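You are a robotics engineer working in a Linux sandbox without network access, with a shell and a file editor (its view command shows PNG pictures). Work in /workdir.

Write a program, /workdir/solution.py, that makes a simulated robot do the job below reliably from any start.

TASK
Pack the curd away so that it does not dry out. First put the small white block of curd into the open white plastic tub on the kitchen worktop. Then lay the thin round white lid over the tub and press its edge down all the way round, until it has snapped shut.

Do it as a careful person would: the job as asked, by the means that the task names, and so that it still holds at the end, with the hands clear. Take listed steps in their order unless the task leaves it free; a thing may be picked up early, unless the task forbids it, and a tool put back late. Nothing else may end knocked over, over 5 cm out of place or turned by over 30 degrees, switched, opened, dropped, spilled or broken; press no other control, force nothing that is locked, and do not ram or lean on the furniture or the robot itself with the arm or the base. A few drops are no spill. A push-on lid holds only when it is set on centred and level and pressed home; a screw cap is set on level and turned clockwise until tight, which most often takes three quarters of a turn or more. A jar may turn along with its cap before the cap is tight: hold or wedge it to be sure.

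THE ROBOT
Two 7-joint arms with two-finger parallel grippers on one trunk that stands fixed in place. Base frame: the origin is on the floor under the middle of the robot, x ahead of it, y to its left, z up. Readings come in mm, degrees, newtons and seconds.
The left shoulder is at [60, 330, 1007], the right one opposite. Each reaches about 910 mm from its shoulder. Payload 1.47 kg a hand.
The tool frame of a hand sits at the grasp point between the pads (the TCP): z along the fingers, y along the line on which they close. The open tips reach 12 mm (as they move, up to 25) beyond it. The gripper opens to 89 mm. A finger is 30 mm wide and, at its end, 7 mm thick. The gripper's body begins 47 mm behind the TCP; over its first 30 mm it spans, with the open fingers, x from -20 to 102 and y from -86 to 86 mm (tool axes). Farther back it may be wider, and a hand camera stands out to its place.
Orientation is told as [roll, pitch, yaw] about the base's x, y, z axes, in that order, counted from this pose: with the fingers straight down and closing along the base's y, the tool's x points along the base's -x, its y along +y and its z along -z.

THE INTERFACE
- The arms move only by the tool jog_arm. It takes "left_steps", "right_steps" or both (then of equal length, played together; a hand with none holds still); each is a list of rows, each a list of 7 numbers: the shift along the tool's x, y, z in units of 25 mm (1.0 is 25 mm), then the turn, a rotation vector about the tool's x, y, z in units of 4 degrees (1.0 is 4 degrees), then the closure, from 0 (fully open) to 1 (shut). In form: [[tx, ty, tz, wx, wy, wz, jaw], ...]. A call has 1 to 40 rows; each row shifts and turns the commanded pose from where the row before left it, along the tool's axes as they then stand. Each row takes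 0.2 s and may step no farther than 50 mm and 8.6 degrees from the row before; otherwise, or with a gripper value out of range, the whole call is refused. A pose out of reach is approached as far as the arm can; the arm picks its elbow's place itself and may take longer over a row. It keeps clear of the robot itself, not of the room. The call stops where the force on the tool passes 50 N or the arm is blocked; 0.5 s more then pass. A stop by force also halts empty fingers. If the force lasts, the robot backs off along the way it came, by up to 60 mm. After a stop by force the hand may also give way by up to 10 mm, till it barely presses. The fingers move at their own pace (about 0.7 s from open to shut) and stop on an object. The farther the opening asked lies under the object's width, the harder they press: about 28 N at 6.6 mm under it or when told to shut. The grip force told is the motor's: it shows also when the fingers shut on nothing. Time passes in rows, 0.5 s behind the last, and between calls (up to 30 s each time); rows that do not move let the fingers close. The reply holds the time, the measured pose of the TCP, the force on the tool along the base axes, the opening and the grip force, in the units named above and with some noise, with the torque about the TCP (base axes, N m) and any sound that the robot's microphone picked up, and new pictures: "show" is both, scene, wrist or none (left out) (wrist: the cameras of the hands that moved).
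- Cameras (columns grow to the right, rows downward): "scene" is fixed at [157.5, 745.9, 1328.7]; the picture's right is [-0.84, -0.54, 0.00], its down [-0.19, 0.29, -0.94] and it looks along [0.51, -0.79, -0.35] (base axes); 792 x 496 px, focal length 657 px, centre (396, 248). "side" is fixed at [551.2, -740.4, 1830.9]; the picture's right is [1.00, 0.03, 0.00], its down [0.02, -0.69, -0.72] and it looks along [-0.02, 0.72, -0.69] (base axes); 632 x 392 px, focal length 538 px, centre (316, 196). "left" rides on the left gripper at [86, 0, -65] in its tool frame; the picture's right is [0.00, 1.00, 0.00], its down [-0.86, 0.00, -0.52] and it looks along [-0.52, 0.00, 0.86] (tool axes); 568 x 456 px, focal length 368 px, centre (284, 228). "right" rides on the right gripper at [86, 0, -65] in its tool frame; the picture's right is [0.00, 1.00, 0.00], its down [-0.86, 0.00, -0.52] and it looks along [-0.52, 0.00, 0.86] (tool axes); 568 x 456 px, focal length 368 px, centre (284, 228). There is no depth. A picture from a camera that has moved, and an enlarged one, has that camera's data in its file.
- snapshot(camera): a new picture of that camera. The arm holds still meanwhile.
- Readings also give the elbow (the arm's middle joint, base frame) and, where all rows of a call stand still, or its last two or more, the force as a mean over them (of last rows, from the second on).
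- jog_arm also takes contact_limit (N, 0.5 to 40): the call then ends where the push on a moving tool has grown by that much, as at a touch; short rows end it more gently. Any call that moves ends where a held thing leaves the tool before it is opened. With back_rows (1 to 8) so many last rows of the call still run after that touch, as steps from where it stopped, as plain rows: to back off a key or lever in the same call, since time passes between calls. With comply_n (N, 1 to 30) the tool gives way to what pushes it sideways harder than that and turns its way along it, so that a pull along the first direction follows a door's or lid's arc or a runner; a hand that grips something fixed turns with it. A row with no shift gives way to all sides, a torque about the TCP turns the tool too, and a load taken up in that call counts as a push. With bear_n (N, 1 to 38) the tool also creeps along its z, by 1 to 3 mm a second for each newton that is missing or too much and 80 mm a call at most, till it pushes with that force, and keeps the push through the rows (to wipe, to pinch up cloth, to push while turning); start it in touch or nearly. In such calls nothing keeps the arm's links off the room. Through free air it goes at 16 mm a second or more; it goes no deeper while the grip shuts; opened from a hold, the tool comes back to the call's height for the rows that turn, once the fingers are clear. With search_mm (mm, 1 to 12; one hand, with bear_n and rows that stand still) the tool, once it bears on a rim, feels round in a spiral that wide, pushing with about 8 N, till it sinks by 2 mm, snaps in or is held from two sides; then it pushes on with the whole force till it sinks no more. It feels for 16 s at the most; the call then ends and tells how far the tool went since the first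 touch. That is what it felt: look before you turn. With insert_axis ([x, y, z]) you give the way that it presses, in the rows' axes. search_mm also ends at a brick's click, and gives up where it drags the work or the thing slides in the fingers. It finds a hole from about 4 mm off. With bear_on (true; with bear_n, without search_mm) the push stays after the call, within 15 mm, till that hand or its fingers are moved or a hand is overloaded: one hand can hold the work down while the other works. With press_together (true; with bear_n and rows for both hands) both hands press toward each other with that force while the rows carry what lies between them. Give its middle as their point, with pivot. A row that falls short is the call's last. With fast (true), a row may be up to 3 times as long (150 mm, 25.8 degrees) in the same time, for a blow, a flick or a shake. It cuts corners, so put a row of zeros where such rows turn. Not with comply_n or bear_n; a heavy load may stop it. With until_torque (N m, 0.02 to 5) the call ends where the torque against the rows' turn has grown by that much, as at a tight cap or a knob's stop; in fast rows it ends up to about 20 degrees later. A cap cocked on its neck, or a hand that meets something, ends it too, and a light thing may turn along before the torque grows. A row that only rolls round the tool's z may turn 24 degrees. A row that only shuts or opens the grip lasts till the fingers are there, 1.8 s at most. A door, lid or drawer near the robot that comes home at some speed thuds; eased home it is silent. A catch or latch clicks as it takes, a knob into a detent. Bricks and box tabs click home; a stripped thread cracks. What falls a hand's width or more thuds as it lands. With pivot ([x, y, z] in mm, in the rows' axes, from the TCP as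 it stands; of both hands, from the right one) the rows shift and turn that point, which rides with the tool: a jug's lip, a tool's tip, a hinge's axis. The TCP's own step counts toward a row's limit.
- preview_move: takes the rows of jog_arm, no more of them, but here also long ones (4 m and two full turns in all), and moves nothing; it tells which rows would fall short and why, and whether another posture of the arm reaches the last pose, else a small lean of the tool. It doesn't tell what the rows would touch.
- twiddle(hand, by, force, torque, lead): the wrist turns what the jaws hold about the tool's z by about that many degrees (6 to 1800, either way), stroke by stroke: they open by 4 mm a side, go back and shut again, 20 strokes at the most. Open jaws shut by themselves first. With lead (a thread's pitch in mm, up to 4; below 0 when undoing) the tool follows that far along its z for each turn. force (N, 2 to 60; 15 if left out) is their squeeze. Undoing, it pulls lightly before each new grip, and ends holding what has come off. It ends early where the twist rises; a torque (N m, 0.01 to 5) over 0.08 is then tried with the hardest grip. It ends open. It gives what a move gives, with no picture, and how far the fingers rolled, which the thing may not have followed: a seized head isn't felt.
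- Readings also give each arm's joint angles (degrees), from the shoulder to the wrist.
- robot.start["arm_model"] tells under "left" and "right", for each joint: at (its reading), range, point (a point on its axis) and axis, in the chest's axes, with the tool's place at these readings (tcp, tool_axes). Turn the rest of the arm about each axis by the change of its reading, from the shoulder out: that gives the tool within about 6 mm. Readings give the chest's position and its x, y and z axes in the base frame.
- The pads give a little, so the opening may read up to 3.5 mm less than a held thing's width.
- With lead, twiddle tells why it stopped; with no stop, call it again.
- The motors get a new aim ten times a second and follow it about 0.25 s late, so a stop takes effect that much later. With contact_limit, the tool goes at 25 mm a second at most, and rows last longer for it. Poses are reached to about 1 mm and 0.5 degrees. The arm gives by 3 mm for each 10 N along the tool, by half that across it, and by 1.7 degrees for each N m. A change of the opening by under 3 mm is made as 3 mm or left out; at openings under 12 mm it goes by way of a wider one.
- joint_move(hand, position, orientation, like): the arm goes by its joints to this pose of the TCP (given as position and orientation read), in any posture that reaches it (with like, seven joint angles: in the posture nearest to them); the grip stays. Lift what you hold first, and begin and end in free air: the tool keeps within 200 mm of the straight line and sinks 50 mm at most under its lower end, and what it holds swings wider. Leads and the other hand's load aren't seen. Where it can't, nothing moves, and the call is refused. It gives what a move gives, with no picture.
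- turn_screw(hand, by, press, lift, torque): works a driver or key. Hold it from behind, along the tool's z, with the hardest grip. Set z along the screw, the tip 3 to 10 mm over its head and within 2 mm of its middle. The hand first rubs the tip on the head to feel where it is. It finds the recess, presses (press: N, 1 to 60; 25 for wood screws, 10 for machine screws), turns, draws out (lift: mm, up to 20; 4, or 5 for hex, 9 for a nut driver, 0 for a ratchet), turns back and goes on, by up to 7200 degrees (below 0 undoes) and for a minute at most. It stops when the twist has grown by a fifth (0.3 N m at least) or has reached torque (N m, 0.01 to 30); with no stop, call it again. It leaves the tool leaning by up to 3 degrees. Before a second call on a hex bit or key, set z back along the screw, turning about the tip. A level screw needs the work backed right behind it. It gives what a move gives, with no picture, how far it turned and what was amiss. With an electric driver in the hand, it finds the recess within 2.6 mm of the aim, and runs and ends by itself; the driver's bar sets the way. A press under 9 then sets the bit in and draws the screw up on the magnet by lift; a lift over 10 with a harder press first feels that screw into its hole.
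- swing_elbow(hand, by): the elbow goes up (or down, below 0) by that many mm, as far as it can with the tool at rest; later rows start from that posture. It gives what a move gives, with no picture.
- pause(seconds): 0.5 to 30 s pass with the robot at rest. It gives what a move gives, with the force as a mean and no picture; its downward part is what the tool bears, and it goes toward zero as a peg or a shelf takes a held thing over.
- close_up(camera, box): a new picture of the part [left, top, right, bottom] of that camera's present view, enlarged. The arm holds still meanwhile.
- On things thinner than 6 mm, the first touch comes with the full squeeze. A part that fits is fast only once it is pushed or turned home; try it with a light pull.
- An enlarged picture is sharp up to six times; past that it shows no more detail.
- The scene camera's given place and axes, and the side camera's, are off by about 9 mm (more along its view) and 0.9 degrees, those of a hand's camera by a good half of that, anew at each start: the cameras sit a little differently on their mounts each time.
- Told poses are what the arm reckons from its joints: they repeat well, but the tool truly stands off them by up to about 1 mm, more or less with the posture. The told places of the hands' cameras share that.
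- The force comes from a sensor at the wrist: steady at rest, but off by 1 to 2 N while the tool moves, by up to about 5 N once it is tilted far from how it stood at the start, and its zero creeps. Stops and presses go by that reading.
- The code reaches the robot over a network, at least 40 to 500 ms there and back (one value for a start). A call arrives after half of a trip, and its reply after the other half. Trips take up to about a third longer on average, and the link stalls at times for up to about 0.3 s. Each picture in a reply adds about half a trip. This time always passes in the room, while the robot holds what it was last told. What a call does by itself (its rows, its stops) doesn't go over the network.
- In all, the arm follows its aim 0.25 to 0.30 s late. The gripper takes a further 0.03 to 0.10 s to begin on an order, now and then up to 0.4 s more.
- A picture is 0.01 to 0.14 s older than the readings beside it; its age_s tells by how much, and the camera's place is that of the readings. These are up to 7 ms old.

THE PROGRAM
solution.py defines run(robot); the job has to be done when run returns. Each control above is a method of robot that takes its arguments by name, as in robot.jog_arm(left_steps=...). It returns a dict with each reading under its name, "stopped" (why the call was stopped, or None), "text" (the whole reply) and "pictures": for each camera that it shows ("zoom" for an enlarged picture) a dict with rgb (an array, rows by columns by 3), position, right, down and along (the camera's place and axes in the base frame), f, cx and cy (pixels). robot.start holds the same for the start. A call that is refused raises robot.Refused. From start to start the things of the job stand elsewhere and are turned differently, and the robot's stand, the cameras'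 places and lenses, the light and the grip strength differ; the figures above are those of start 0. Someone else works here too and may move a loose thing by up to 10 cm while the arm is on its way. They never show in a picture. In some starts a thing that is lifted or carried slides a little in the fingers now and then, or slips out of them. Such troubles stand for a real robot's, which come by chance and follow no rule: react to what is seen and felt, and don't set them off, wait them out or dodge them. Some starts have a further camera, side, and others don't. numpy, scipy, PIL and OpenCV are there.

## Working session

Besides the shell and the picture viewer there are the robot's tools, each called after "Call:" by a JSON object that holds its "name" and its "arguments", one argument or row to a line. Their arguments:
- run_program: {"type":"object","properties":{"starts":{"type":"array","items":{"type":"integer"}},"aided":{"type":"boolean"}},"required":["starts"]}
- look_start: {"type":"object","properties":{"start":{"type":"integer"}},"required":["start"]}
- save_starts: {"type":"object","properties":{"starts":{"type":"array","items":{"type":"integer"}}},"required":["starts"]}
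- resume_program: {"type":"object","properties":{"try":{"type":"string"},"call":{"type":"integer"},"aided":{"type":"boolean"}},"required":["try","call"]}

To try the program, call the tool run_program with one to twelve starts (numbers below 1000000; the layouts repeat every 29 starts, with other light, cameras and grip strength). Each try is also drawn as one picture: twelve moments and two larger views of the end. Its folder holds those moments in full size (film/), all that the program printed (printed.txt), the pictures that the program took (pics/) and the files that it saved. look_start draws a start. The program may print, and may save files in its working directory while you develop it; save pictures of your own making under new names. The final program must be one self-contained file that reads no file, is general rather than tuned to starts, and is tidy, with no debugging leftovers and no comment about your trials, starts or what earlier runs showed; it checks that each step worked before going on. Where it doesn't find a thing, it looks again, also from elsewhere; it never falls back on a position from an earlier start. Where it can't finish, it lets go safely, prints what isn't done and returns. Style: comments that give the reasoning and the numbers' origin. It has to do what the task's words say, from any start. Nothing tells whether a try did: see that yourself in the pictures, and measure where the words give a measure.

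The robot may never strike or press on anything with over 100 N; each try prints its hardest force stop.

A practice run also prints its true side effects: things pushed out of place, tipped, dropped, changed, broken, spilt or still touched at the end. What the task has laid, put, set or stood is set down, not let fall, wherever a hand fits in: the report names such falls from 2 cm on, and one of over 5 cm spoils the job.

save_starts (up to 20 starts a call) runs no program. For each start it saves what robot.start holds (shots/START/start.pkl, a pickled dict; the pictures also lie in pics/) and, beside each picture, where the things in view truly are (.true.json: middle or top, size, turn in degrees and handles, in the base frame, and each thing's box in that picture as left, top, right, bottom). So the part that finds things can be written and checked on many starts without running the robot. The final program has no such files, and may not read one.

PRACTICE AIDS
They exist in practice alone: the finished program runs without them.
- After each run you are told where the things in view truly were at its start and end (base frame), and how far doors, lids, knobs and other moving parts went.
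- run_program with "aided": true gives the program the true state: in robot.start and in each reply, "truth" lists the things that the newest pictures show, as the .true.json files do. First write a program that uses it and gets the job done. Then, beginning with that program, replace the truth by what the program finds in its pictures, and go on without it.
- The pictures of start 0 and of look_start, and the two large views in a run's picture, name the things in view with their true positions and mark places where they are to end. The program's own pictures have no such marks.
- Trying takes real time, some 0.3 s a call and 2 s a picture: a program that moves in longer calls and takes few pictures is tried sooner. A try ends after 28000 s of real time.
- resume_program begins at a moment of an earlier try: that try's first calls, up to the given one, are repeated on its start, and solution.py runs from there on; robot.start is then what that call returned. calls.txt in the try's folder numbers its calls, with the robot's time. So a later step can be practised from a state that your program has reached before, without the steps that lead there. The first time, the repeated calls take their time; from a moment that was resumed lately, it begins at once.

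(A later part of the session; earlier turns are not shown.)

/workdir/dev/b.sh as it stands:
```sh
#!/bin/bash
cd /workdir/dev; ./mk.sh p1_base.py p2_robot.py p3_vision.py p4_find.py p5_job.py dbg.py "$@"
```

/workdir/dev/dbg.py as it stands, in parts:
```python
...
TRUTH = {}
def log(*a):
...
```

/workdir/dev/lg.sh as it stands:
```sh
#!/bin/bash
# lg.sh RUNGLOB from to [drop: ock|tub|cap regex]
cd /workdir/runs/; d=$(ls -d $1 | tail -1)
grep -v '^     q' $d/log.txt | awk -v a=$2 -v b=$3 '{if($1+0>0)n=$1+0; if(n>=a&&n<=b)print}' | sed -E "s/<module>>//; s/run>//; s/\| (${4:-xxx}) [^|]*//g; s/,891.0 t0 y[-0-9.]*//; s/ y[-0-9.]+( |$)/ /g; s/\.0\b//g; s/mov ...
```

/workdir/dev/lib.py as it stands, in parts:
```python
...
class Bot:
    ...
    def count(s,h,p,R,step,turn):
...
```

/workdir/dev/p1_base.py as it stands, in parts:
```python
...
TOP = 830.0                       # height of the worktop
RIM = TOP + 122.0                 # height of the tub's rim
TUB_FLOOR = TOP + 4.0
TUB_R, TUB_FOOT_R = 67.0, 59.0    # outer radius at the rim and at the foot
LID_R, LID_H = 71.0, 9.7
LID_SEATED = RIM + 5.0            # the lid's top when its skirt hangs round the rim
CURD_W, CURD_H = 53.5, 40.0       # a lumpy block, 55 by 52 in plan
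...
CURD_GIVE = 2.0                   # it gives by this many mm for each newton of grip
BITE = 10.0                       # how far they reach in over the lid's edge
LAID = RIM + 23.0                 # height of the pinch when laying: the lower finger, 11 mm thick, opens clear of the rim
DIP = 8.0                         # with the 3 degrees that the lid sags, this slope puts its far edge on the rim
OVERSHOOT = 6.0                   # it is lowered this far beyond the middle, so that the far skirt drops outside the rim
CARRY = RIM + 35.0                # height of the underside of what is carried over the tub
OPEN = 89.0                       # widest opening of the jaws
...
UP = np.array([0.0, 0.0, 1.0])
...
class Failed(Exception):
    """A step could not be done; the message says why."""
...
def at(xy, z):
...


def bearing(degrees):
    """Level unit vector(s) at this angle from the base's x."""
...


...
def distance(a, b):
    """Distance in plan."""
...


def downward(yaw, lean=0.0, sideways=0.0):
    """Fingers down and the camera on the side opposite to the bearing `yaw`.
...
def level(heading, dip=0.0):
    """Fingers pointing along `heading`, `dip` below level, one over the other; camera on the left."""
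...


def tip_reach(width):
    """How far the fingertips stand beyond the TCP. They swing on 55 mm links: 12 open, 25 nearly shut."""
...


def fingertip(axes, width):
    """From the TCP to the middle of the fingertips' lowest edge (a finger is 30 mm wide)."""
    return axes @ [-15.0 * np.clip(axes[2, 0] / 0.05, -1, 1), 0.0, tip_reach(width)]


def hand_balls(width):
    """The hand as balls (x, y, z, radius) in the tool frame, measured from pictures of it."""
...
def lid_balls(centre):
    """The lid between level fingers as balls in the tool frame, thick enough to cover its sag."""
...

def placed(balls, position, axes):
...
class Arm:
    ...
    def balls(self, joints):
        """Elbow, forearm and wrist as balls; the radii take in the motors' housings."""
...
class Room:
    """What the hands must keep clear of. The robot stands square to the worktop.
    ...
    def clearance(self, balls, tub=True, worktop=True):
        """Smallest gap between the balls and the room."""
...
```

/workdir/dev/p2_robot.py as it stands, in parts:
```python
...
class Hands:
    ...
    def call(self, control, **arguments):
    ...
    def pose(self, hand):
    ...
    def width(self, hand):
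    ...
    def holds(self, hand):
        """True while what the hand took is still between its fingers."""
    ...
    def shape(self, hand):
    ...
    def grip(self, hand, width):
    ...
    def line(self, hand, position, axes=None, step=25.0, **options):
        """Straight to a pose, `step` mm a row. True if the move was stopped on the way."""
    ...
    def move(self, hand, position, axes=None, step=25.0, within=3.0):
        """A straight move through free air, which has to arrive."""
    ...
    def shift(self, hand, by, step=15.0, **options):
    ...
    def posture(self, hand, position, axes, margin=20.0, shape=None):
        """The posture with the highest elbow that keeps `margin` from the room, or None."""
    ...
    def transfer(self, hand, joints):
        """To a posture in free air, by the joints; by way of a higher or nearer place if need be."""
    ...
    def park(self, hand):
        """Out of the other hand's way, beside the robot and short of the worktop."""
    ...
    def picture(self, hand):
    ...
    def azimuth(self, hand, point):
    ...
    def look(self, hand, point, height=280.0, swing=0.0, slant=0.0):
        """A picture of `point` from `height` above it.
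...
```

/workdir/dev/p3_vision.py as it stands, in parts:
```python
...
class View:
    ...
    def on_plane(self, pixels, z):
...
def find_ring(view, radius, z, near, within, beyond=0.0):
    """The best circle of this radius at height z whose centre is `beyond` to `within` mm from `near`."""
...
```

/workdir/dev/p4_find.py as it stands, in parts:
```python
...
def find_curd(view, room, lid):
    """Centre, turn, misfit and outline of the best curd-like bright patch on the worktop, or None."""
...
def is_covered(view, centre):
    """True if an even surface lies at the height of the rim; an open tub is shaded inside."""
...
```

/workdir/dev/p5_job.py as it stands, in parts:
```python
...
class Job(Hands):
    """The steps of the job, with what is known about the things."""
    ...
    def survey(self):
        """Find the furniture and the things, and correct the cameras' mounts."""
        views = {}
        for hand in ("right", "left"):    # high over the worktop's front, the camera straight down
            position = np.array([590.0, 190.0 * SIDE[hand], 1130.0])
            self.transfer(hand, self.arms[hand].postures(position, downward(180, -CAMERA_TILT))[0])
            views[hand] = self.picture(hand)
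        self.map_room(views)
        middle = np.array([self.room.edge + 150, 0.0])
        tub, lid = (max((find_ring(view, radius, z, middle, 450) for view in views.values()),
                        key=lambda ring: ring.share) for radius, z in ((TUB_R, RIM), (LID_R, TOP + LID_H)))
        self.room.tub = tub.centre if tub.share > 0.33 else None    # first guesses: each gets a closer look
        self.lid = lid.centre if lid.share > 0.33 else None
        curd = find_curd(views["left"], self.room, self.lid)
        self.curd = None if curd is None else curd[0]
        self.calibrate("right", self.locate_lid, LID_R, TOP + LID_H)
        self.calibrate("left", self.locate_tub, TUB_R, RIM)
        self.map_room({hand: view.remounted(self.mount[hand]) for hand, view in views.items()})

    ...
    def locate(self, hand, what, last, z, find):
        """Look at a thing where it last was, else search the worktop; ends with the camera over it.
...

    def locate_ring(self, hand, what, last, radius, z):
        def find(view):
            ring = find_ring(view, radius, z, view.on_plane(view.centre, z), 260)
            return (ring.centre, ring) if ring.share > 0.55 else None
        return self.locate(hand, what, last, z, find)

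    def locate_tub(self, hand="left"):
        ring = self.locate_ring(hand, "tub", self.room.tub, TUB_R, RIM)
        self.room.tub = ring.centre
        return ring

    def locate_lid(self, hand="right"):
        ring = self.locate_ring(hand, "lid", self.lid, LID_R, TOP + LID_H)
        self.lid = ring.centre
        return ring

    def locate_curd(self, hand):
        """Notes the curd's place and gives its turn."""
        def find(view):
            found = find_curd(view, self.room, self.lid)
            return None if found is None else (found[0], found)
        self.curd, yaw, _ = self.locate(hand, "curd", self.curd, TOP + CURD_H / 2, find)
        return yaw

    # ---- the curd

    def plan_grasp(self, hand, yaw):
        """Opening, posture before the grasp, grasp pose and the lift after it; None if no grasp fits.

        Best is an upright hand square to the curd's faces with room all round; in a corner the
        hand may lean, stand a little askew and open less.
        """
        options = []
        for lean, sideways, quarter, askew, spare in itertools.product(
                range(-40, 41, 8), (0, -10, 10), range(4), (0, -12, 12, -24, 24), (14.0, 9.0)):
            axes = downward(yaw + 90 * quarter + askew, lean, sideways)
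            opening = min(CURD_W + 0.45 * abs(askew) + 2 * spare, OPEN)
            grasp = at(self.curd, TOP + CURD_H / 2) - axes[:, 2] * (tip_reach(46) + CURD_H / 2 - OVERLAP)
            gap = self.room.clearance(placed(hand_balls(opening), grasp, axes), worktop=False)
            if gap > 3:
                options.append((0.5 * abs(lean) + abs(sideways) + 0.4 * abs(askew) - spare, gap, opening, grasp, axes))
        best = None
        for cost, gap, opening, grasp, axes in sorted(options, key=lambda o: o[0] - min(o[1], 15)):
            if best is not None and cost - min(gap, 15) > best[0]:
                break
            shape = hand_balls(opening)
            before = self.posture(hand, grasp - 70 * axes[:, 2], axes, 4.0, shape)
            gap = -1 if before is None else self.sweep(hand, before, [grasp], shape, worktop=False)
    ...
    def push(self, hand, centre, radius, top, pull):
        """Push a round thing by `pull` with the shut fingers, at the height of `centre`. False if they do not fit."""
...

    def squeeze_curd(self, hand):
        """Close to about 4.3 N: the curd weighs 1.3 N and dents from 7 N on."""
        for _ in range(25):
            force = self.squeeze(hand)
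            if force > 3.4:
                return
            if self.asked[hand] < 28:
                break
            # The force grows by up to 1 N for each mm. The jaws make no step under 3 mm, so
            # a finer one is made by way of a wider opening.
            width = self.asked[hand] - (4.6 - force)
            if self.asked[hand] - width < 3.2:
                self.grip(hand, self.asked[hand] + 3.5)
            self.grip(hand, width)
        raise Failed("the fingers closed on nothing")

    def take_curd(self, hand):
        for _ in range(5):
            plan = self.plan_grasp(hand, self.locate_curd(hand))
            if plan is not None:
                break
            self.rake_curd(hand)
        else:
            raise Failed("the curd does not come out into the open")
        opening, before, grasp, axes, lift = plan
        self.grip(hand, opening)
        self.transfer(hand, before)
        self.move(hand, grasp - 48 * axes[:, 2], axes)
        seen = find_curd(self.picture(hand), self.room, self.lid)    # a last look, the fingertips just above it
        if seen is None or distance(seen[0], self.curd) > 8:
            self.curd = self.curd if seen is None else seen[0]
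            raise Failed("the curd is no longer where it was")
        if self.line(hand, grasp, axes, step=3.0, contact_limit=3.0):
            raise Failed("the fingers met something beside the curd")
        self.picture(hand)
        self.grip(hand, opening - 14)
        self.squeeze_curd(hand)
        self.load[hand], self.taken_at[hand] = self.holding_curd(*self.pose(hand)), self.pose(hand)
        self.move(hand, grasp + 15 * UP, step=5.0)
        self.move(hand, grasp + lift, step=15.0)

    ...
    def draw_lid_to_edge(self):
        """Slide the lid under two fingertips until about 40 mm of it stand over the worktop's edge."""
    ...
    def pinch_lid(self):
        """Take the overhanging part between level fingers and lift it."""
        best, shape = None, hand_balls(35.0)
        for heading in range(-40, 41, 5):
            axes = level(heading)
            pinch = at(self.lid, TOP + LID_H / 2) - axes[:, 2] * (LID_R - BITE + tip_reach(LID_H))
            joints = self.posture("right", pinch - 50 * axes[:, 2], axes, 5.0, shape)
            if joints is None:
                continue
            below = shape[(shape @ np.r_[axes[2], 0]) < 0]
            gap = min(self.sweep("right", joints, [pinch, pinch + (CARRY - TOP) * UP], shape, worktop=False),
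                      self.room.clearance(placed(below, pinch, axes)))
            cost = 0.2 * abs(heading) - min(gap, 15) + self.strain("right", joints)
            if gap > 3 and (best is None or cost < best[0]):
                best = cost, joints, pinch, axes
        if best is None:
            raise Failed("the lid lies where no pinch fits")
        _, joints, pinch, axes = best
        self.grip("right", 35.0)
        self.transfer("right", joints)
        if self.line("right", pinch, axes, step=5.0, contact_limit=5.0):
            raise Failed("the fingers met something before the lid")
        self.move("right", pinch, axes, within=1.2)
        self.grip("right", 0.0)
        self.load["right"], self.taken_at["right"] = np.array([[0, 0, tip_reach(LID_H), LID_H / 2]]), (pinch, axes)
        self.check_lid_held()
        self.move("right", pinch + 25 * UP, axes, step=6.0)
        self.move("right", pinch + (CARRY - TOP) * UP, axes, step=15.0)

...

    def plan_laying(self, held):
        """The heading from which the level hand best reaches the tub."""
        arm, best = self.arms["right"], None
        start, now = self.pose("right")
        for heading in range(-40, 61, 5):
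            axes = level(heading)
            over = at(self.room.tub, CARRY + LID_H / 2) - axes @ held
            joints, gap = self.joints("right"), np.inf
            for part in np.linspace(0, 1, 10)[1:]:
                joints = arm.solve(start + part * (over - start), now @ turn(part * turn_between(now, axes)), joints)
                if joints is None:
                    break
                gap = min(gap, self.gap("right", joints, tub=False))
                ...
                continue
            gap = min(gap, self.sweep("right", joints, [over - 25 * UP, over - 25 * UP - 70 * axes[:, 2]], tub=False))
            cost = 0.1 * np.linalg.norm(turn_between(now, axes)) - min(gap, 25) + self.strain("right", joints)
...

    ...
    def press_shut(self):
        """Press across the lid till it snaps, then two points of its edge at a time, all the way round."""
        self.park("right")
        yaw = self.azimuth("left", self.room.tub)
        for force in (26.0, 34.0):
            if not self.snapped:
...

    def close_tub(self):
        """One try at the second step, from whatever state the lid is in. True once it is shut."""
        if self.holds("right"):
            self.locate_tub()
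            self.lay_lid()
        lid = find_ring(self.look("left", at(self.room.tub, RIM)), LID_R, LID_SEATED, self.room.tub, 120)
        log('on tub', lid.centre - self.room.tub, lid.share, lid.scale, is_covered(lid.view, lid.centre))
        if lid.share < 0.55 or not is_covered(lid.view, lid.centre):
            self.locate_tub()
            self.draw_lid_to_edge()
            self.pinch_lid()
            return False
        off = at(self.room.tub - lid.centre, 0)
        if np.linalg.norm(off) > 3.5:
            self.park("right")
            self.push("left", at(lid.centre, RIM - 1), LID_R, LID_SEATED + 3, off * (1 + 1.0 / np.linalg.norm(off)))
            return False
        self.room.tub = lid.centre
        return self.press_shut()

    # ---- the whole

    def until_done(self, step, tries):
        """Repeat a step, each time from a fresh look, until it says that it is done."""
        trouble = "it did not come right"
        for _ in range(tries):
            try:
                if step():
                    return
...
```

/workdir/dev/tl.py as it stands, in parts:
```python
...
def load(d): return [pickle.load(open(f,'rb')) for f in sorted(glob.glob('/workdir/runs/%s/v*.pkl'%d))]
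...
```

```bash
cd /workdir/dev; cat > ed.py <<'E'
def sub(f, a, b, n=1):
    s=open(f).read(); assert s.count(a)>=1, (f,a); open(f,'w').write(s.replace(a,b) if n==0 else s.replace(a,b,n))
def between(f, a, b, new):
    s=open(f).read(); i=s.index(a); j=s.index(b,i+1) if b else len(s); open(f,'w').write(s[:i]+new+s[j:])
E
python3 - <<'E'
from ed import *
sub('p1_base.py','TUB_R, TUB_FOOT_R = 67.0, 59.0 ','TUB_R, TUB_FOOT_R = 67.0, 60.5 ')
f='p5_job.py'
between(f,'    def locate_ring(self','    # ---- the curd','''    def locate_tub(self, hand="left"):
        """The rim of the open tub."""
        def find(view):
            ring = find_ring(view, TUB_R, RIM, view.on_plane(view.centre, RIM), 260)
            if ring.share > 0.3 and is_covered(view, ring.centre):    # that is the lid, held up
                ring = find_ring(view, TUB_R, RIM, ring.centre, 260, beyond=40)
            return (ring.centre, ring) if ring.share > 0.55 and not is_covered(view, ring.centre) else None
        ring = self.locate(hand, "tub", self.room.tub, RIM, find)
        self.room.tub = ring.centre
        return ring

    def locate_lid(self, hand="right"):
        """The lid on the worktop."""
        def find(view):
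            ring = find_ring(view, LID_R, TOP + LID_H, view.on_plane(view.centre, TOP), 260)
            return (ring.centre, ring) if ring.share > 0.55 else None
        ring = self.locate(hand, "lid", self.lid, TOP + LID_H, find)
        self.lid = ring.centre
        return ring

    def locate_curd(self, hand):
        """Notes the curd's place and gives its turn and outline."""
        def find(view):
            found = find_curd(view, self.room, self.lid)
            return None if found is None else (found[0], found)
        self.curd, yaw, _, outline = self.locate(hand, "curd", self.curd, TOP + CURD_H / 2, find)
        return yaw, outline

    def lid_on_tub(self):
        """The lid's middle if it lies on the tub, else None. The tub is then found by its foot, from aslant."""
        self.park("right")
        place = self.room.tub
        for _ in range(3):
            lid = find_ring(self.look("left", at(place, RIM)), LID_R, LID_SEATED, place, 130)
            log('on tub', lid.centre - self.room.tub, lid.share, lid.scale, is_covered(lid.view, lid.centre))
            if lid.share < 0.5 or not is_covered(lid.view, lid.centre):
                return None
            if distance(lid.centre, place) < 15:
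                break
            place = lid.centre
        for swing in (0, 40, -40):
            foot = find_ring(self.look("left", at(lid.centre, RIM - 40), 300.0, swing, 36), TUB_FOOT_R, TOP, lid.centre, 70)
            log('foot', foot.centre, foot.share, 'lid', lid.centre)
            if foot.share > 0.22:
                self.room.tub = foot.centre
                return lid.centre
        raise Failed("the tub is not to be seen under the lid")

''')
sub(f,'''            gap = self.room.clearance(placed(hand_balls(opening), grasp, axes), worktop=False)
            if gap > 3:''','''            balls = placed(hand_balls(44), grasp, axes)
            grasp += max(TOP + 4 - (balls[:, 2] - balls[:, 3]).min(), 0) * axes[:, 2] / axes[2, 2]
            gap = self.room.clearance(placed(hand_balls(opening), grasp, axes), worktop=False)
            if gap > 3:''')
between(f,'    def squeeze_curd(self','    def take_curd(self','''    def squeeze_curd(self, hand, width):
        """Grip a curd of this width with about 4 N: it weighs 1.3 N and dents from 7 N on.

        Small steps in touch make the force leap, so each try is one move from clear of it.
        """
        asked = width - 4.5 * CURD_GIVE
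        while asked > 26:
            self.grip(hand, asked + 17)
            self.grip(hand, asked)
            force = np.mean([self.call("pause", seconds=0.5)[hand + "_finger_force"] for _ in range(3)])
            log('squeeze', width, asked, force)
            if force > 3.0:
                return
            asked -= CURD_GIVE * min(4.2 - force, 3.0)
        raise Failed("the fingers closed on nothing")

''')
sub(f,'''            plan = self.plan_grasp(hand, self.locate_curd(hand))
''','''            yaw, outline = self.locate_curd(hand)
            plan = self.plan_grasp(hand, yaw)
''')
sub(f,'''        self.picture(hand)
        self.grip(hand, opening - 14)
        self.squeeze_curd(hand)
''','''        self.squeeze_curd(hand, np.ptp(outline @ axes[:2, 1]))
''')
between(f,'''        self.load["right"], self.taken_at["right"] = np.array''','    def plan_laying(self','''        self.load["right"], self.taken_at["right"] = lid_balls(PINCHED), (pinch, axes)
        self.check_lid_held()
        self.move("right", pinch + 25 * UP, axes, step=6.0)
        # On the way up it comes in over the worktop, where it would land if it slipped.
        inward = max((d for d in (0, 30, 60) if d == 0 or self.room.clearance(
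            placed(self.shape("right"), pinch + d * axes[:, 2] + (RIM - TOP) * UP, axes)) > 15))
        self.move("right", pinch + inward * axes[:, 2] + (CARRY - TOP) * UP, axes, step=15.0)

    def check_lid_held(self):
        if not 5 < self.width("right") < 14:
            raise Failed("the lid is not between the fingers")

    def watch_lid(self):
        """The held lid's middle in the tool frame, from the left camera, which also checks that the tub stayed."""
        self.check_lid_held()
        position, axes = self.pose("right")
        view = self.picture("left")
        middle = position + axes @ PINCHED - 3 * UP    # it sags
        lid = find_ring(view, LID_R, middle[2] + LID_H / 2, middle, 50)
        tub = find_ring(view, TUB_R, RIM, self.room.tub, 120, beyond=25)
        log('watch', lid.centre - middle[:2], lid.share, lid.scale, 'tub', tub.centre - self.room.tub, tub.share)
        if lid.share < 0.5:
            raise Failed("the lid is not to be seen in the fingers")
        if tub.share > 0.25 and distance(tub.centre, lid.centre) > 20 and distance(tub.centre, self.room.tub) > 10:
            self.room.tub = tub.centre
            raise Failed("the tub is no longer where it was")
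        return axes.T @ (at(lid.centre, middle[2] + 3) - position)

    def lay_lid(self):
        """Hook the lid's far edge over the rim, let go and draw the fingers out."""
        hand = "right"
        heading = self.plan_laying()
        axes, ahead = level(heading), bearing(heading)
        beyond = at(self.room.tub, 0) + OVERSHOOT * ahead
        self.move(hand, at(beyond, CARRY + LID_H / 2) - axes @ PINCHED, axes, step=15.0)
        held = self.watch_lid()
        axes = level(heading, DIP)
        laid = at(beyond - axes @ held, LAID)
        self.move(hand, laid + 12 * UP, axes, step=6.0, within=1.5)
        self.move(hand, laid, axes, step=3.0, within=1.5)
        self.watch_lid()
        # Drawn back against the rim, the far skirt centres the light tub under the lid.
        self.move(hand, laid - (OVERSHOOT + 1) * ahead, axes, step=2.0)
        self.grip(hand, 16.0)
        self.load[hand] = np.zeros((0, 4))
        self.shift(hand, -24 * ahead, step=2.0)
        self.shift(hand, -40 * ahead + 30 * UP)

''')
sub(f,'def plan_laying(self, held):','def plan_laying(self):')
sub(f,'over = at(self.room.tub, CARRY + LID_H / 2) - axes @ held','over = at(self.room.tub, CARRY + LID_H / 2) - axes @ PINCHED')
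sub(f,'[over - 25 * UP, over - 25 * UP - 70 * axes[:, 2]]','[at(over, LAID), at(over, LAID) - 70 * axes[:, 2]]')
sub(f,'axes[:, 2] * (LID_R - BITE + tip_reach(LID_H))\n            joints = self.posture("right"','axes @ PINCHED\n            joints = self.posture("right"')
sub(f,'''        self.park("right")
        yaw = self.azimuth("left", self.room.tub)
''','''        yaw = self.azimuth("left", self.room.tub)
''')
between(f,'    def close_tub(self','    # ---- the whole','''    def close_tub(self):
        """One try at the second step, from whatever state the lid is in. True once it is shut."""
        if self.holds("right"):
            self.draw_lid_aside()
            self.locate_tub()
            self.lay_lid()
        lid = self.lid_on_tub()
        if lid is None:
            self.locate_tub()
            self.draw_lid_to_edge()
            self.locate_tub()
            self.pinch_lid()
            self.lay_lid()
            return False
        off = at(self.room.tub - lid, 0)
        if np.linalg.norm(off) > 3.5:
            self.push("left", at(lid, RIM - 1), LID_R, LID_SEATED + 3, off * (1 + 1.0 / np.linalg.norm(off)))
            return False
        self.room.tub = lid
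        return self.press_shut()

    def draw_lid_aside(self):
        """Take the held lid out of the camera's view of the tub, toward where it was picked up."""
        position, axes = self.pose("right")
        way = at(self.lid - (position + axes @ PINCHED)[:2], 0) + [60, 0, 0]
        self.move("right", position + way * min(1, 170 / np.linalg.norm(way)), step=15.0)

''')
sub('p1_base.py','''def fingertip(axes''','''PINCHED = np.array([0.0, 0.0, tip_reach(LID_H) - BITE + LID_R])    # the held lid's middle in the tool frame


def fingertip(axes''')
E
./b.sh
```

```text
(no output)
```

Call:
{"name": "run_program", "arguments": {
  "starts": [6,0,12],
  "aided": true
}}

```text
start 6: the program crashed; ended at 493 s after 257 calls; force stops 0; side effects: none; picture: runs/027_start6/film.png
truly, at the start (base frame, mm): curd block middle [701.0, 295.0, 850.0], turned 91.0 degrees; cream tub middle [686.0, 129.0, 891.0], turned 82.0 degrees; stereo tuning knob middle [777.0, 278.0, 1020.0], turned to 0.0 degrees (shut 0.0, open 270.0); cream tub cap middle [630.0, -100.0, 835.0], turned 180.0 degrees; stereo volume knob middle [778.0, 373.0, 1020.0], turned to 0.0 degrees (shut 0.0, open 240.0)
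truly, at the end (base frame, mm): curd block middle [690.0, 138.0, 854.0], turned 92.0 degrees; cream tub middle [676.0, 130.0, 891.0], turned 83.0 degrees; cream tub cap middle [676.0, 130.0, 951.0], turned -179.0 degrees; stereo tuning knob middle [777.0, 278.0, 1020.0], turned to 0.0 degrees (shut 0.0, open 270.0); far cassette flap middle [781.0, 308.0, 911.0], turned to -0.0 degrees (shut 0.0, open 38.0); stereo volume knob middle [778.0, 373.0, 1020.0], turned to 0.0 degrees (shut 0.0, open 240.0); stereo power knob middle [777.0, 468.0, 1020.0], turned to 0.0 degrees (shut 0.0, open 70.0); middle kitchen drawer middle [708.0, 210.0, 725.0], slid to 0.0 (shut 0.0, open 343.0); near cassette flap middle [781.0, 438.0, 911.0], turned to -0.0 degrees (shut 0.0, open 38.0); stereo middle [919.0, 373.0, 998.0], turned -90.0 degrees; glue bottle middle [880.0, 423.0, 1215.0], turned 180.0 degrees; honey jar lid middle [610.0, 593.0, 936.0], turned -120.0 degrees
truly, parts that move: stereo tuning knob turns from 0 (shut) to 270 (open) degrees: 0 at the start, 0 to 0 on the way, 0 at the end; stereo volume knob turns from 0 (shut) to 240 (open) degrees: 0 at the start, 0 to 0 on the way, 0 at the end; far kitchen drawer slides from 0 (shut) to 343 (open) mm: 0 at the start, 0 to 0 on the way, 0 at the end; far cassette flap turns from 0 (shut) to 38 (open) degrees: -0 at the start, -0 to -0 on the way, -0 at the end; stereo power knob turns from 0 (shut) to 70 (open) degrees: 0 at the start, 0 to 0 on the way, 0 at the end; near cassette flap turns from 0 (shut) to 38 (open) degrees: -0 at the start, -0 to -0 on the way, -0 at the end; middle kitchen drawer slides from 0 (shut) to 343 (open) mm: 0 at the start, 0 to 0 on the way, 0 at the end; near kitchen drawer slides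 from 0 (shut) to 343 (open) mm: 0 at the start, 0 to 0 on the way, 0 at the end
Trying again: the lid gave way under the fingers.
Trying again: the lid gave way under the fingers.
Trying again: the lid gave way under the fingers.
Trying again: the lid is no longer where it was.
Trying again: the lid is no longer where it was.
Traceback (most recent call last):
  File "solution.py", line 1315, in run
    job.until_done(job.close_tub, 10)
    ~~~~~~~~~~~~~~^^^^^^^^^^^^^^^^^^^
  File "solution.py", line 1308, in until_done
    raise Failed(trouble)
<run_path>.Failed: the lid is no longer where it was

start 0: the program crashed; ended at 669 s after 293 calls; force stops 0; side effects: none; picture: runs/027_start0/film.png
truly, at the start (base frame, mm): curd block middle [677.0, 315.0, 850.0], turned -87.0 degrees; cream tub middle [632.0, 72.0, 891.0], turned -109.0 degrees
truly, at the end (base frame, mm): curd block middle [641.0, 69.0, 854.0], turned -81.0 degrees; cream tub middle [657.0, 53.0, 891.0], turned -105.0 degrees; cream tub cap middle [657.0, 53.0, 951.0], turned -172.0 degrees; stereo tuning knob middle [777.0, 280.0, 1020.0], turned to 0.0 degrees (shut 0.0, open 270.0); far cassette flap middle [781.0, 310.0, 911.0], turned to -0.0 degrees (shut 0.0, open 38.0); stereo volume knob middle [778.0, 375.0, 1020.0], turned to 0.0 degrees (shut 0.0, open 240.0); middle kitchen drawer middle [708.0, 210.0, 725.0], slid to 0.0 (shut 0.0, open 343.0); far kitchen drawer middle [707.0, -210.0, 725.0], slid to 0.0 (shut 0.0, open 343.0); near cassette flap middle [781.0, 440.0, 911.0], turned to -0.0 degrees (shut 0.0, open 38.0); stereo middle [919.0, 375.0, 998.0], turned -90.0 degrees
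truly, parts that move: far kitchen drawer slides from 0 (shut) to 343 (open) mm: 0 at the start, 0 to 0 on the way, 0 at the end; stereo tuning knob turns from 0 (shut) to 270 (open) degrees: 0 at the start, 0 to 0 on the way, 0 at the end; stereo volume knob turns from 0 (shut) to 240 (open) degrees: 0 at the start, 0 to 0 on the way, 0 at the end; far cassette flap turns from 0 (shut) to 38 (open) degrees: -0 at the start, -0 to -0 on the way, -0 at the end; stereo power knob turns from 0 (shut) to 70 (open) degrees: 0 at the start, 0 to 0 on the way, 0 at the end; near cassette flap turns from 0 (shut) to 38 (open) degrees: -0 at the start, -0 to -0 on the way, -0 at the end; middle kitchen drawer slides from 0 (shut) to 343 (open) mm: 0 at the start, 0 to 0 on the way, 0 at the end; near kitchen drawer slides from 0 (shut) to 343 (open) mm: 0 at the start, 0 to 0 on the way, 0 at the end
Trying again: what the left hand held slipped out.
Trying again: the lid is no longer where it was.
Trying again: the lid is no longer where it was.
Trying again: the lid is no longer where it was.
Trying again: the lid is no longer where it was.
Trying again: the lid is no longer where it was.
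Trying again: the lid is no longer where it was.
Traceback (most recent call last):
  File "solution.py", line 1315, in run
    job.until_done(job.close_tub, 10)
    ~~~~~~~~~~~~~~^^^^^^^^^^^^^^^^^^^
  File "solution.py", line 1308, in until_done
    raise Failed(trouble)
<run_path>.Failed: the lid is no longer where it was

start 12: the program ran to its end; ended at 265 s after 136 calls; force stops 0; side effects: none; picture: runs/027_start12/film.png
truly, at the start (base frame, mm): curd block middle [585.0, 365.0, 850.0], turned 127.0 degrees; cream tub middle [670.0, 122.0, 891.0], turned 115.0 degrees; cream tub cap middle [630.0, -100.0, 835.0], turned 180.0 degrees
truly, at the end (base frame, mm): curd block middle [684.0, 131.0, 854.0], turned 117.0 degrees; cream tub middle [676.0, 117.0, 891.0], turned 116.0 degrees; honey jar lid middle [610.0, 571.0, 936.0], turned -120.0 degrees; honey jar middle [610.0, 571.0, 883.0], turned -120.0 degrees; stereo power knob middle [777.0, 446.0, 1020.0], turned to 0.0 degrees (shut 0.0, open 70.0); stereo volume knob middle [778.0, 351.0, 1020.0], turned to 0.0 degrees (shut 0.0, open 240.0); low crate middle [635.0, 661.0, 915.0], turned -90.0 degrees
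truly, parts that move: far kitchen drawer slides from 0 (shut) to 343 (open) mm: 0 at the start, 0 to 0 on the way, 0 at the end; stereo tuning knob turns from 0 (shut) to 270 (open) degrees: 0 at the start, 0 to 0 on the way, 0 at the end; stereo volume knob turns from 0 (shut) to 240 (open) degrees: 0 at the start, 0 to 0 on the way, 0 at the end; far cassette flap turns from 0 (shut) to 38 (open) degrees: -0 at the start, -0 to -0 on the way, -0 at the end; stereo power knob turns from 0 (shut) to 70 (open) degrees: 0 at the start, 0 to 0 on the way, 0 at the end; near cassette flap turns from 0 (shut) to 38 (open) degrees: -0 at the start, -0 to -0 on the way, -0 at the end; middle kitchen drawer slides from 0 (shut) to 343 (open) mm: 0 at the start, 0 to 0 on the way, 0 at the end; near kitchen drawer slides from 0 (shut) to 343 (open) mm: 0 at the start, 0 to 0 on the way, 0 at the end
```

```bash
cd /workdir/dev; for s in 6 0 12; do echo == $s; grep -E "^(squeeze|watch|on tub|foot|press|height|FAILED)|heard" ../runs/027_start$s/log.txt | sed -E 's/([0-9]\.[0-9]{2})[0-9]+/\1/g; s/ +/ /g' | head -26| tr '\n' ';' | fold -w 230; echo; done; n=$(grep -n "lay_lid" ../runs/027_start6/log.txt | head -1 | cut -d: -f2 | cut -d' ' -f1); ./lg.sh '027_start6' $n $((n+45)) ock | grep -v "look>" | cut -c1-170
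```

```text
== 6
squeeze 56.09 47.09 2.5;squeeze 56.09 43.69 5.0;on tub [-0.54 0.19] 1.0 0.93 False;watch [-1.31 -1.48] 0.95 0.99 tub [16.99 -3.67 ] 0.32;watch [-3.69 -1.44] 0.91 0.99 tub [10.59 -1.41] 0.41;on tub [-1.99 0.47] 1.0 0.99 True;foot [
683.90 127.89] 0.33 lid [683.06 128.40];press [ 0.91 -0.04] 0.54 0.98;height 959.62 False;press [ 4.09 -0.55] 0.64 0.98;FAILED the lid gave way under the fingers;on tub [0.36 0.38] 1.0 0.99 True;foot [677.69 130.01] 0.32 lid [683.
43 128.79];on tub [-1.40 -0.17] 1.0 0.99 True;foot [677.17 130.18] 0.33 lid [676.29 129.83];press [0.35 2.86 ] 0.5 0.97;height 959.42 False;press [2.51 0.53 ] 0.57 0.94;FAILED the lid gave way under the fingers;on tub [ 0.85 -1.89
] 0.99 0.99 True;foot [671.95 131.49] 0.32 lid [677.14 127.93];on tub [-1.03 0.98] 1.0 0.99 True;foot [669.73 133.45] 0.33 lid [670.92 132.47];press [0.58 2.54] 0.46 0.96;height 959.42 False;press [3.61 1.25] 0.57 0.96;
== 0
squeeze 56.02 47.02 3.13;FAILED what the left hand held slipped out;squeeze 55.96 46.96 2.86;squeeze 55.96 44.30 4.63;on tub [-4.97 -0.32] 0.39 0.98 False;watch [-0.94 -3.12] 0.93 0.96 tub [11.95 -4.36] 0.48;watch [-1.86 -2.59] 0.
89 0.97 tub [9.74 3.50] 0.48;on tub [-2.58 -0.35] 0.94 0.99 True;foot [625.35 72.49] 0.32 lid [630.41 71.13];on tub [ 1.31 -0.28 ] 0.96 0.99 True;foot [624.91 72.60] 0.32 lid [626.66 72.20];press [-6.46 1.96 ] 0.60 1.02;height 959
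.12 False;press [-3.22 0.15] 0.60 1.02;height 959.02 False;press [ 3.57 -1.10] 0.47 0.99;press [ 8.70 -5.95] 0.35 0.92;FAILED the lid is no longer where it was;on tub [ 9.24 -4.81] 1.0 0.99 True;foot [629.62 71.41] 0.32 lid [635.9
0 67.39];on tub [ 6.96 -4.07] 1.0 0.99 True;foot [629.16 71.99] 0.32 lid [636.58 67.33];on tub [-0.62 -0.36] 0.94 0.98 True;foot [628.88 71.74] 0.33 lid [628.53 71.63];press [ 0.65 -1.61] 0.78 0.97; >> ['heard: snap'];
== 12
squeeze 56.21 47.21 2.9;squeeze 56.21 44.61 3.59;on tub [-0.21 0.06] 0.99 0.92 False;watch [-0.15 1.12 ] 0.89 0.99 tub [14.31 8.98] 0.33;watch [-1.96 1.02 ] 0.93 0.98 tub [11.42 -0.22] 0.31;on tub [-0.96 -0.01] 1.0 0.98 True;foot 
[669.48 121.21] 0.32 lid [668.18 121.81 ];press [-2.49 3.18] 0.41 0.97; >> ['heard: snap'];height 956.62 True;press [ 1.52 -0.69] 0.46 0.97;press [ 1.91 -2.51] 0.46 0.97;press [ 1.78 -1.99] 0.46 0.97;press [ 1.51 -3.13] 0.46 0.97;
press [ 4.74 -3.44 ] 0.43 0.97;press [ 5.58 -3.72] 0.45 0.99;heights [956.6 956.5 956.7 955.9 955.9 955.8] True;
86 lay_lid>mv r t141 p 604.8,128.1,992.5 o 89.8,-0.1,-90 F 0.5,-0.3,-0.3 w 9.7 ff 22  | tub 686,129 | cap 690,127,993 t0 
87 lay_lid>watch_lid>picture l t141 p 647.9,141.3,1132.5 o 0.1,31,162.4 F -0.5,0.3,3.6 w 88.8 ff 0.1  | tub 686,129 | cap 690,127,993 t0 
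watch [-1.31909413 -1.48888757] 0.95 0.9986469238359434 tub [16.99210046 -3.6797996 ] 0.325
88 lay_lid>mv r t143 p 607.6,129.5,987.3 o 82.2,0.2,-90.2 F 0.4,-0.1,-0.3 w 9.7 ff 21.9  | tub 686,129 | cap 692,128,976 t7 
89 lay_lid>mv r t144 p 607.7,129.2,974.5 o 81.7,0,-89.7 F 0.5,-0.2,-0.2 w 9.7 ff 21.4  | tub 686,129 | cap 692,129,963 t8 
90 lay_lid>watch_lid>picture l t144 p 647.9,141.2,1132.5 o 0.1,31,162.4 F -0.7,0.3,3.5 w 88.8 ff 0  | tub 686,129 | cap 692,129,963 t8 
watch [-3.69091402 -1.44244789] 0.9166666666666666 0.9924702878087434 tub [10.59470889 -1.41975812] 0.4166666666666667
91 lay_lid>mv r t146 p 600.3,130,975.5 o 82.2,0.1,-90.1 F 0.8,-0.6,-0.5 w 9.7 ff 22.4  | tub 684,129 | cap 685,129,964 t7 
92 close_tub>lay_lid>grip r t148 p 600.3,130,975.5 o 82.1,0.1,-90.1 F 0.5,-0.3,-0.5 w 15.7 ff 0  | tub 684,129 | cap 686,129,960 t8 
93 lay_lid>shift>line r t151 p 575.8,129.3,975.2 o 82.2,0.1,-90.1 F 0.5,-0.1,-0.3 w 15.7 ff 0  | tub 684,129 | cap 685,129,956 t4 
94 lay_lid>shift>line r t152 p 535.5,129.7,1005.1 o 82.1,0.1,-90.1 F 0.3,-0.2,-0.3 w 15.7 ff 0  | tub 684,129 | cap 685,129,956 t4 
95 lid_on_tub>park>transfer r t155 p 399.8,-450,1189.9 o 0.2,19.9,179.9 F 0.5,-0.2,-0.4 w 15.7 ff 0.1  | tub 684,129 | cap 685,129,956 t4 
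on tub [-1.99615794  0.47070962] 1 0.9972377351132569 True
foot [683.9001371  127.89378858] 0.3333333333333333 lid [683.06731194 128.40865623]
100 press_shut>press>transfer l t162 p 695.6,124.2,1001 o -0.2,8,162.1 F -0.2,-0.1,1 w 88.8 ff 0.1  | tub 684,129 | cap 685,129,956 t4 
101 press>mv l t163 p 695.6,124.8,983.3 o 0.3,8,162.2 F 0,0.1,1.1 w 88.8 ff 0  | tub 684,129 | cap 685,129,956 t4 
102 press_shut>press>picture l t163 p 695.6,124.8,983.3 o 0.3,8,162.2 F 0,0.1,1.1 w 88.8 ff 0  | tub 684,129 | cap 685,129,956 t4 
press [ 0.91368061 -0.04278204] 0.5416666666666666 0.9803462259639489
103 press_shut>press>line l t171 p 699.7,123.3,973.6 o 0.5,8.9,162.1 F -0.7,0.5,4.1 w 88.8 ff 0.4 STOP | tub 685,129 | cap 689,128,955 t4 
104 press>mv l t172 p 695.3,124.1,999.1 o 0,8,162 F 0,0.4,0.7 w 88.8 ff 0  | tub 685,129 | cap 689,128,955 t4 
height 959.6203459211196 False
105 press_shut>press>transfer l t173 p 695.7,124.1,1001.5 o 0,8,162 F 0,0.2,1 w 88.8 ff 0.1  | tub 685,129 | cap 689,128,955 t4 
106 press>mv l t174 p 695.3,124.9,982.9 o 0,8,162 F -0.3,0.1,1.2 w 88.8 ff 0  | tub 685,129 | cap 689,128,955 t4 
107 press_shut>press>picture l t174 p 695.3,124.9,982.9 o 0,8,162 F -0.3,0.1,1.2 w 88.8 ff 0  | tub 685,129 | cap 689,128,955 t4 
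press [ 4.09233092 -0.55153525] 0.6416666666666667 0.9832520062287394
108 press_shut>press>line l t183 p 700.3,122.9,972.9 o 0.2,9.4,162 F -2.6,0.9,31.4 w 89.1 ff 1.2  | tub 686,128 | cap 694,127,955 t4 
109 press>mv l t184 p 693,125.5,973.5 o 0.2,6.8,162.1 F 0.2,0.3,3.5 w 89.1 ff 0.7  | tub 678,131 | cap 686,129,955 t4 
110 press>mv l t185 p 695.4,123.8,1000.5 o -0.5,7.6,162 F -0.5,-0.2,1 w 88.8 ff 0  | tub 678,131 | cap 686,129,955 t4 
FAILED the lid gave way under the fingers
111 back_off>shift>line l t187 p 695.1,124.2,1036.6 o -0.5,7.6,162 F -0.3,0,1 w 88.8 ff 0  | tub 678,131 | cap 686,129,955 t4 
on tub [0.36732489 0.38532024] 1 0.9946639423278956 True
foot [677.69657793 130.01377293] 0.325 lid [683.43463683 128.79397647]
116 close_tub>push>grip l t193 p 540.5,174.8,1050.5 o -0.2,67,162.1 F -1,0.2,6.7 w 0 ff 17.9  | tub 678,131 | cap 686,129,955 t4 
117 close_tub>push>transfer l t195 p 768.2,110.4,1016.1 o 24.1,0,-102 F -0.5,0.4,2.7 w 0 ff 18.3  | tub 678,131 | cap 686,129,955 t4 
118 close_tub>push>line l t199 p 768.5,111,971.6 o 24.1,0,-102 F -0.8,0.5,2.8 w 0 ff 17.5  | tub 678,131 | cap 686,129,955 t4 
119 close_tub>push>line l t201 p 754.4,113,971.4 o 24.1,0,-102.1 F -0.5,0.3,2.9 w 0 ff 18.3  | tub 678,131 | cap 679,130,956 t4 
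120 push>shift>line l t202 p 760.5,112.1,971.2 o 23.9,0,-102 F -0.7,0.4,2.4 w 0 ff 17.7  | tub 678,131 | cap 679,130,956 t4 
121 push>shift>line l t203 p 760.3,111.7,1021.4 o 23.9,0,-102 F -0.6,0.4,2.7 w 0 ff 18.1  | tub 678,131 | cap 679,130,956 t4 
on tub [-1.40546002 -0.17547181] 1 0.9974994436005421 True
foot [677.17195738 130.18493638] 0.3333333333333333 lid [676.29111791 129.83830113]
128 press_shut>press>transfer l t214 p 688.7,125.7,1000.5 o -0.1,8,162.1 F 0,0,0.8 w 88.8 ff 0.1  | tub 678,131 | cap 679,130,956 t4 
129 press>mv l t215 p 688.8,125.6,983.5 o -0.1,8.1,162.1 F -0.3,0.1,1 w 88.8 ff 0  | tub 678,131 | cap 679,130,956 t4 
130 press_shut>press>picture l t215 p 688.8,125.6,983.5 o -0.1,8.1,162.1 F -0.3,0.1,1 w 88.8 ff 0  | tub 678,131 | cap 679,130,956 t4 
press [0.35598095 2.8619805 ] 0.5 0.9726599252721596
131 press_shut>press>line l t223 p 693.4,124.6,973.4 o -0.7,9.1,162 F -1.1,-0.2,4.2 w 89.1 ff 0.1 STOP | tub 679,131 | cap 682,129,955 t4 
```

```bash
cd /workdir/dev; f() { grep -E "lay_lid|press>line|press_shut>press>line|push>line|heard|FAILED" ../runs/$1/log.txt | grep -v picture | sed -E 's/\| ock [^|]*//; s/,891.0 t0 y[-0-9.]*//; s/ y[-0-9.]+( |$)/ /g; s/\.0\b//g; s/ [a-z_]+>[a-z_]+>([a-z]+) / \1 /; s/ ff [0-9.]+//' | cut -c1-150 | sed -n "$2"; }; f 027_start12 3,16p; echo; f 027_start0 5,26p; echo; f 027_start6 14,34p
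```

```text
88 line r t148 p 590,120.7,974.1 o 82,0.4,-89.7 F 1.3,-0.3,-0.6 w 9.7  | tub 670,122 | cap 676,122,962 t8 
90 line r t150 p 583.5,120.6,975.8 o 82.1,-0.3,-90.1 F 1.3,0.3,-1.1 w 9.7  | tub 669,121 | cap 670,121,964 t8 
91 grip r t151 p 583.5,120.5,975.8 o 82.1,-0.3,-90.1 F 1.1,-0.1,-1.1 w 15.6  | tub 669,121 | cap 670,121,960 t8 
92 line r t154 p 558.9,120.9,975.2 o 82.1,-0.3,-90.1 F 1,-0.1,-0.8 w 15.6  | tub 669,121 | cap 669,121,952 t0 
93 line r t156 p 519.2,120.3,1004.7 o 82.1,-0.3,-90.1 F 1.1,0.1,-0.8 w 15.6  | tub 669,121 | cap 669,121,952 t0 
102 line l t176 p 682.4,117,970.6 o 0,8.5,161 F 0.7,0.2,2.7 w 88.9 STOP | tub 670,121 | cap 670,121,951 t0 
   >> ['heard: snap']
107 line l t191 p 705.5,79.3,970.6 o 0.4,-8.8,-49.1 F -0.3,0.8,2.5 w 88.9 STOP | tub 670,119 | cap 670,119,951 t0 
113 line l t209 p 718.5,105.1,970.5 o 0,-8.6,-18.8 F 0.4,0.3,3.7 w 88.9 STOP | tub 670,119 | cap 670,119,951 t0 
119 line l t224 p 724.2,132.3,970.7 o -0.1,-8.9,11.2 F -1,0.7,3.2 w 88.9 STOP | tub 672,119,892 t1 | cap 673,119,952 t1 
124 line l t238 p 618.7,110.7,969.9 o 0.1,-6.4,-168.7 F -0.7,0.4,1.7 w 88.9 STOP | tub 674,118 | cap 674,118,951 t0 
129 line l t250 p 618.3,138.3,969.9 o 0,-6.7,161 F 0.6,0.1,2.1 w 88.9 STOP | tub 676,117 | cap 676,117,951 t0 
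134 line l t262 p 634.4,161,969.8 o 0.1,-6.7,131.1 F -1,-0.9,2.2 w 88.9 STOP | tub 676,116 | cap 676,116,951 t0 

110 line r t202 p 547.9,74.3,974.7 o 82.1,-0.1,-89.9 F 0.1,0.5,1.9 w 9.7  | tub 627,72 | cap 633,72,961 t10 
111 grip r t204 p 547.5,74.7,975.5 o 81.7,-0.3,-89.9 F -1.2,1.1,3 w 15.2  | tub 627,72 | cap 633,72,960 t9 
112 line r t207 p 523.6,74.7,974.6 o 81.6,-0.3,-89.9 F -0.1,0.9,0.7 w 15.6  | tub 624,73 | cap 631,71,955 t5 
113 line r t209 p 483.6,73.8,1005.2 o 81.6,-0.3,-89.8 F -0.3,1,0.5 w 15.6  | tub 624,73 | cap 631,71,955 t5 
121 line l t227 p 716,47.8,972.1 o 12,-0.1,-104.7 F -0.2,-0.5,-0.3 w 0  | tub 624,73 | cap 631,71,955 t5 
122 line l t229 p 703.8,51.8,971.9 o 12.3,0.3,-105.2 F 0.3,-0.3,0 w 0  | tub 623,73 | cap 629,72,970 t18 
133 line l t254 p 616.7,76.2,973.1 o 0.2,-5.4,155.4 F -0.2,0.2,2.8 w 88.7 STOP | tub 624,73 | cap 630,71,955 t4 
138 line l t267 p 619.6,75.8,973 o 0.2,-5.5,155.7 F -0.5,-0.1,3.2 w 88.7 STOP | tub 627,71 | cap 634,69,955 t4 
143 line l t283 p 660.1,24.6,971.4 o -0.3,-8.9,-54.5 F 0,-0.2,2.8 w 89.1 STOP | tub 628,72 | cap 637,68,956 t6 
FAILED the lid is no longer where it was
155 line l t308 p 710.6,19.4,973.8 o 12,0,-122.6 F 0.1,-0.9,-0.3 w 0  | tub 628,72 | cap 636,67,955 t5 
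156 line l t310 p 697.5,28.1,971.8 o 12,0,-122.6 F 0.4,-0.8,-0.2 w 0  | tub 627,72 | cap 638,66,971 t21 
166 line l t331 p 711.6,20.1,970.8 o 11.9,0.2,-122.1 F 0.3,-0.9,-0.4 w 0  | tub 627,72 | cap 637,67,955 t5 
167 line l t333 p 696.9,29.2,972 o 11.7,-0.2,-122.1 F 0.2,-1,-0.6 w 0  | tub 627,72 | cap 628,72,952 t0 
178 line l t358 p 617.9,77.1,969.8 o 0.1,-6.8,155.7 F 0.5,-0.6,2.1 w 88.7 STOP | tub 629,71 | cap 629,71,951 t0 
   >> ['heard: snap']
183 line l t373 p 662.5,25.7,970.4 o 0.1,-8.8,-54.7 F -0.3,0,1.9 w 88.7 STOP | tub 631,69 | cap 631,69,951 t0 
188 line l t389 p 680.6,47.6,970.2 o -0.1,9.1,155.6 F -0.3,-0.8,1.3 w 88.7 STOP | tub 634,68 | cap 634,68,951 t0 
193 line l t405 p 683.7,76.5,969.9 o -0.3,-8.2,5.7 F -1,0.1,2.5 w 88.7 STOP | tub 635,67 | cap 636,67,951 t0 
FAILED the lid is no longer where it was
206 line l t435 p 668.6,20.9,970.4 o 0.1,-8.8,-54.7 F -0.5,-0.2,1.3 w 88.7 STOP | tub 637,65 | cap 637,65,951 t0 
211 line l t451 p 687.3,43.9,970.4 o 0,9,155.5 F -1.2,-0.7,1.9 w 88.7 STOP | tub 640,64 | cap 640,64,951 t0 

136 line l t235 p 693.6,124.3,972.7 o -0.6,9.5,162 F -1.5,0.7,31.3 w 89.6  | tub 680,131 | cap 687,127,955 t4 
FAILED the lid gave way under the fingers
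146 line l t251 p 749,78.8,972.2 o 23.9,-0.3,-124.4 F -0.8,0.2,2.6 w 0  | tub 672,132 | cap 678,128,956 t1 
147 line l t253 p 736.1,87.3,971.1 o 24.2,0.1,-124.4 F -0.7,0.1,2.8 w 0  | tub 670,134 | cap 673,132,956 t3 
158 line l t274 p 688.1,127,973.4 o -0.6,8.9,162.1 F -1.4,0,4.3 w 89.1 STOP | tub 671,134 | cap 676,130,955 t4 
162 line l t285 p 686,127.8,972.7 o -0.7,9.6,162.1 F -0.9,1.5,32.2 w 89.6  | tub 671,134 | cap 679,129,955 t4 
FAILED the lid gave way under the fingers
172 line l t302 p 740.5,76.3,971.6 o 11.9,-0.3,-126.9 F -0.4,0,1.4 w 0  | tub 664,135 | cap 672,129,955 t5 
173 line l t304 p 728,85.5,971.9 o 12.1,0.1,-126.9 F -0.3,0,1.7 w 0  | tub 664,135 | cap 675,126,975 t25 
183 line l t322 p 738.5,71.4,970.6 o 12,0.1,-129.6 F -0.3,0.4,1.3 w 0  | tub 664,135 | cap 673,128,955 t5 
184 line l t324 p 726.4,83.7,971.6 o 11.8,-0.3,-129.6 F 0.1,-0.2,1.2 w 0  | tub 664,135 | cap 664,135,957 t5 
195 line l t345 p 650.9,139.3,969.2 o 0.1,-6.2,161.9 F 0.2,-0.3,2.2 w 88.8 STOP | tub 666,135 | cap 666,135,951 t0 
   >> ['heard: snap']
200 line l t360 p 700.1,93.5,969.8 o 0.2,-8.6,-48 F 0,0.2,3.5 w 88.8 STOP | tub 667,133 | cap 667,133,951 t0 
206 line l t379 p 713.4,118,969.4 o 0,-8.3,-17.8 F -0.5,-0.1,3.4 w 88.8 STOP | tub 667,133 | cap 667,133,951 t0 
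212 line l t392 p 717.3,146.3,970 o -0.2,-8.7,12.5 F -1,0.2,3.5 w 88.8 STOP | tub 669,132,892 t1 | cap 670,133,952 t1 
217 line l t406 p 610.6,123.5,969.3 o 0.1,-7.1,-167.7 F -0.8,-0.2,2.5 w 88.8 STOP | tub 670,132 | cap 670,132,951 t0 
FAILED the lid is no longer where it was
230 line l t430 p 706.5,90.6,969.5 o 0.1,-8.7,-48.3 F -0.7,0.8,3.6 w 88.8 STOP | tub 672,131 | cap 672,131,951 t0 
236 line l t448 p 720.5,115,969.3 o 0,-8.1,-17.9 F 0.3,-0.1,3.7 w 88.8 STOP | tub 673,130 | cap 673,130,951 t0 
242 line l t462 p 723.6,142.2,969.8 o -0.1,-8.8,11.9 F -0.9,0.2,3.7 w 88.8 STOP | tub 674,131,892 t1 | cap 675,131,952 t1 
```

```bash
cd /workdir/dev; cat > e17.py <<'E'
def run(robot):
    j = Job(robot); h = 'left'
    j.room = Room(524, 472, 200)
    j.picture(h)
    def st(tag):
        c, t = TRUTH['cream tub cap'], TRUTH['cream tub']
        print(tag, np.round(j.pose(h)[0], 1), j.state['left_contact_force'], c['centre'], c['tilt'], t['centre'][:2], t['tilt'], j.snapped)
    c = np.array(TRUTH['cream tub cap']['centre']); j.room.tub = np.array(TRUTH['cream tub']['centre'][:2])
    A = downward(90)
    spot = at(c, LID_SEATED); touch = spot - fingertip(A, OPEN)
    j.transfer(h, j.posture(h, touch + 30 * UP, A, 4.0))
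    j.move(h, touch + 14 * UP, A); st('0')
    j.line(h, touch - 10 * UP, A, step=1.0, contact_limit=2.0); st('touch')
    for d in (0, 2, 2, 2, -2, -2, -2, -2, -2, -2):
        j.shift(h, np.array([d + 0.01, 0, 0.]), step=0.5, bear_n=2.5); st(d)
    j.shift(h, -20 * UP, step=1.0, contact_limit=26.); st('press')
    j.shift(h, 40 * UP)
E
./b.sh e17.py
```

```text
(no output)
```

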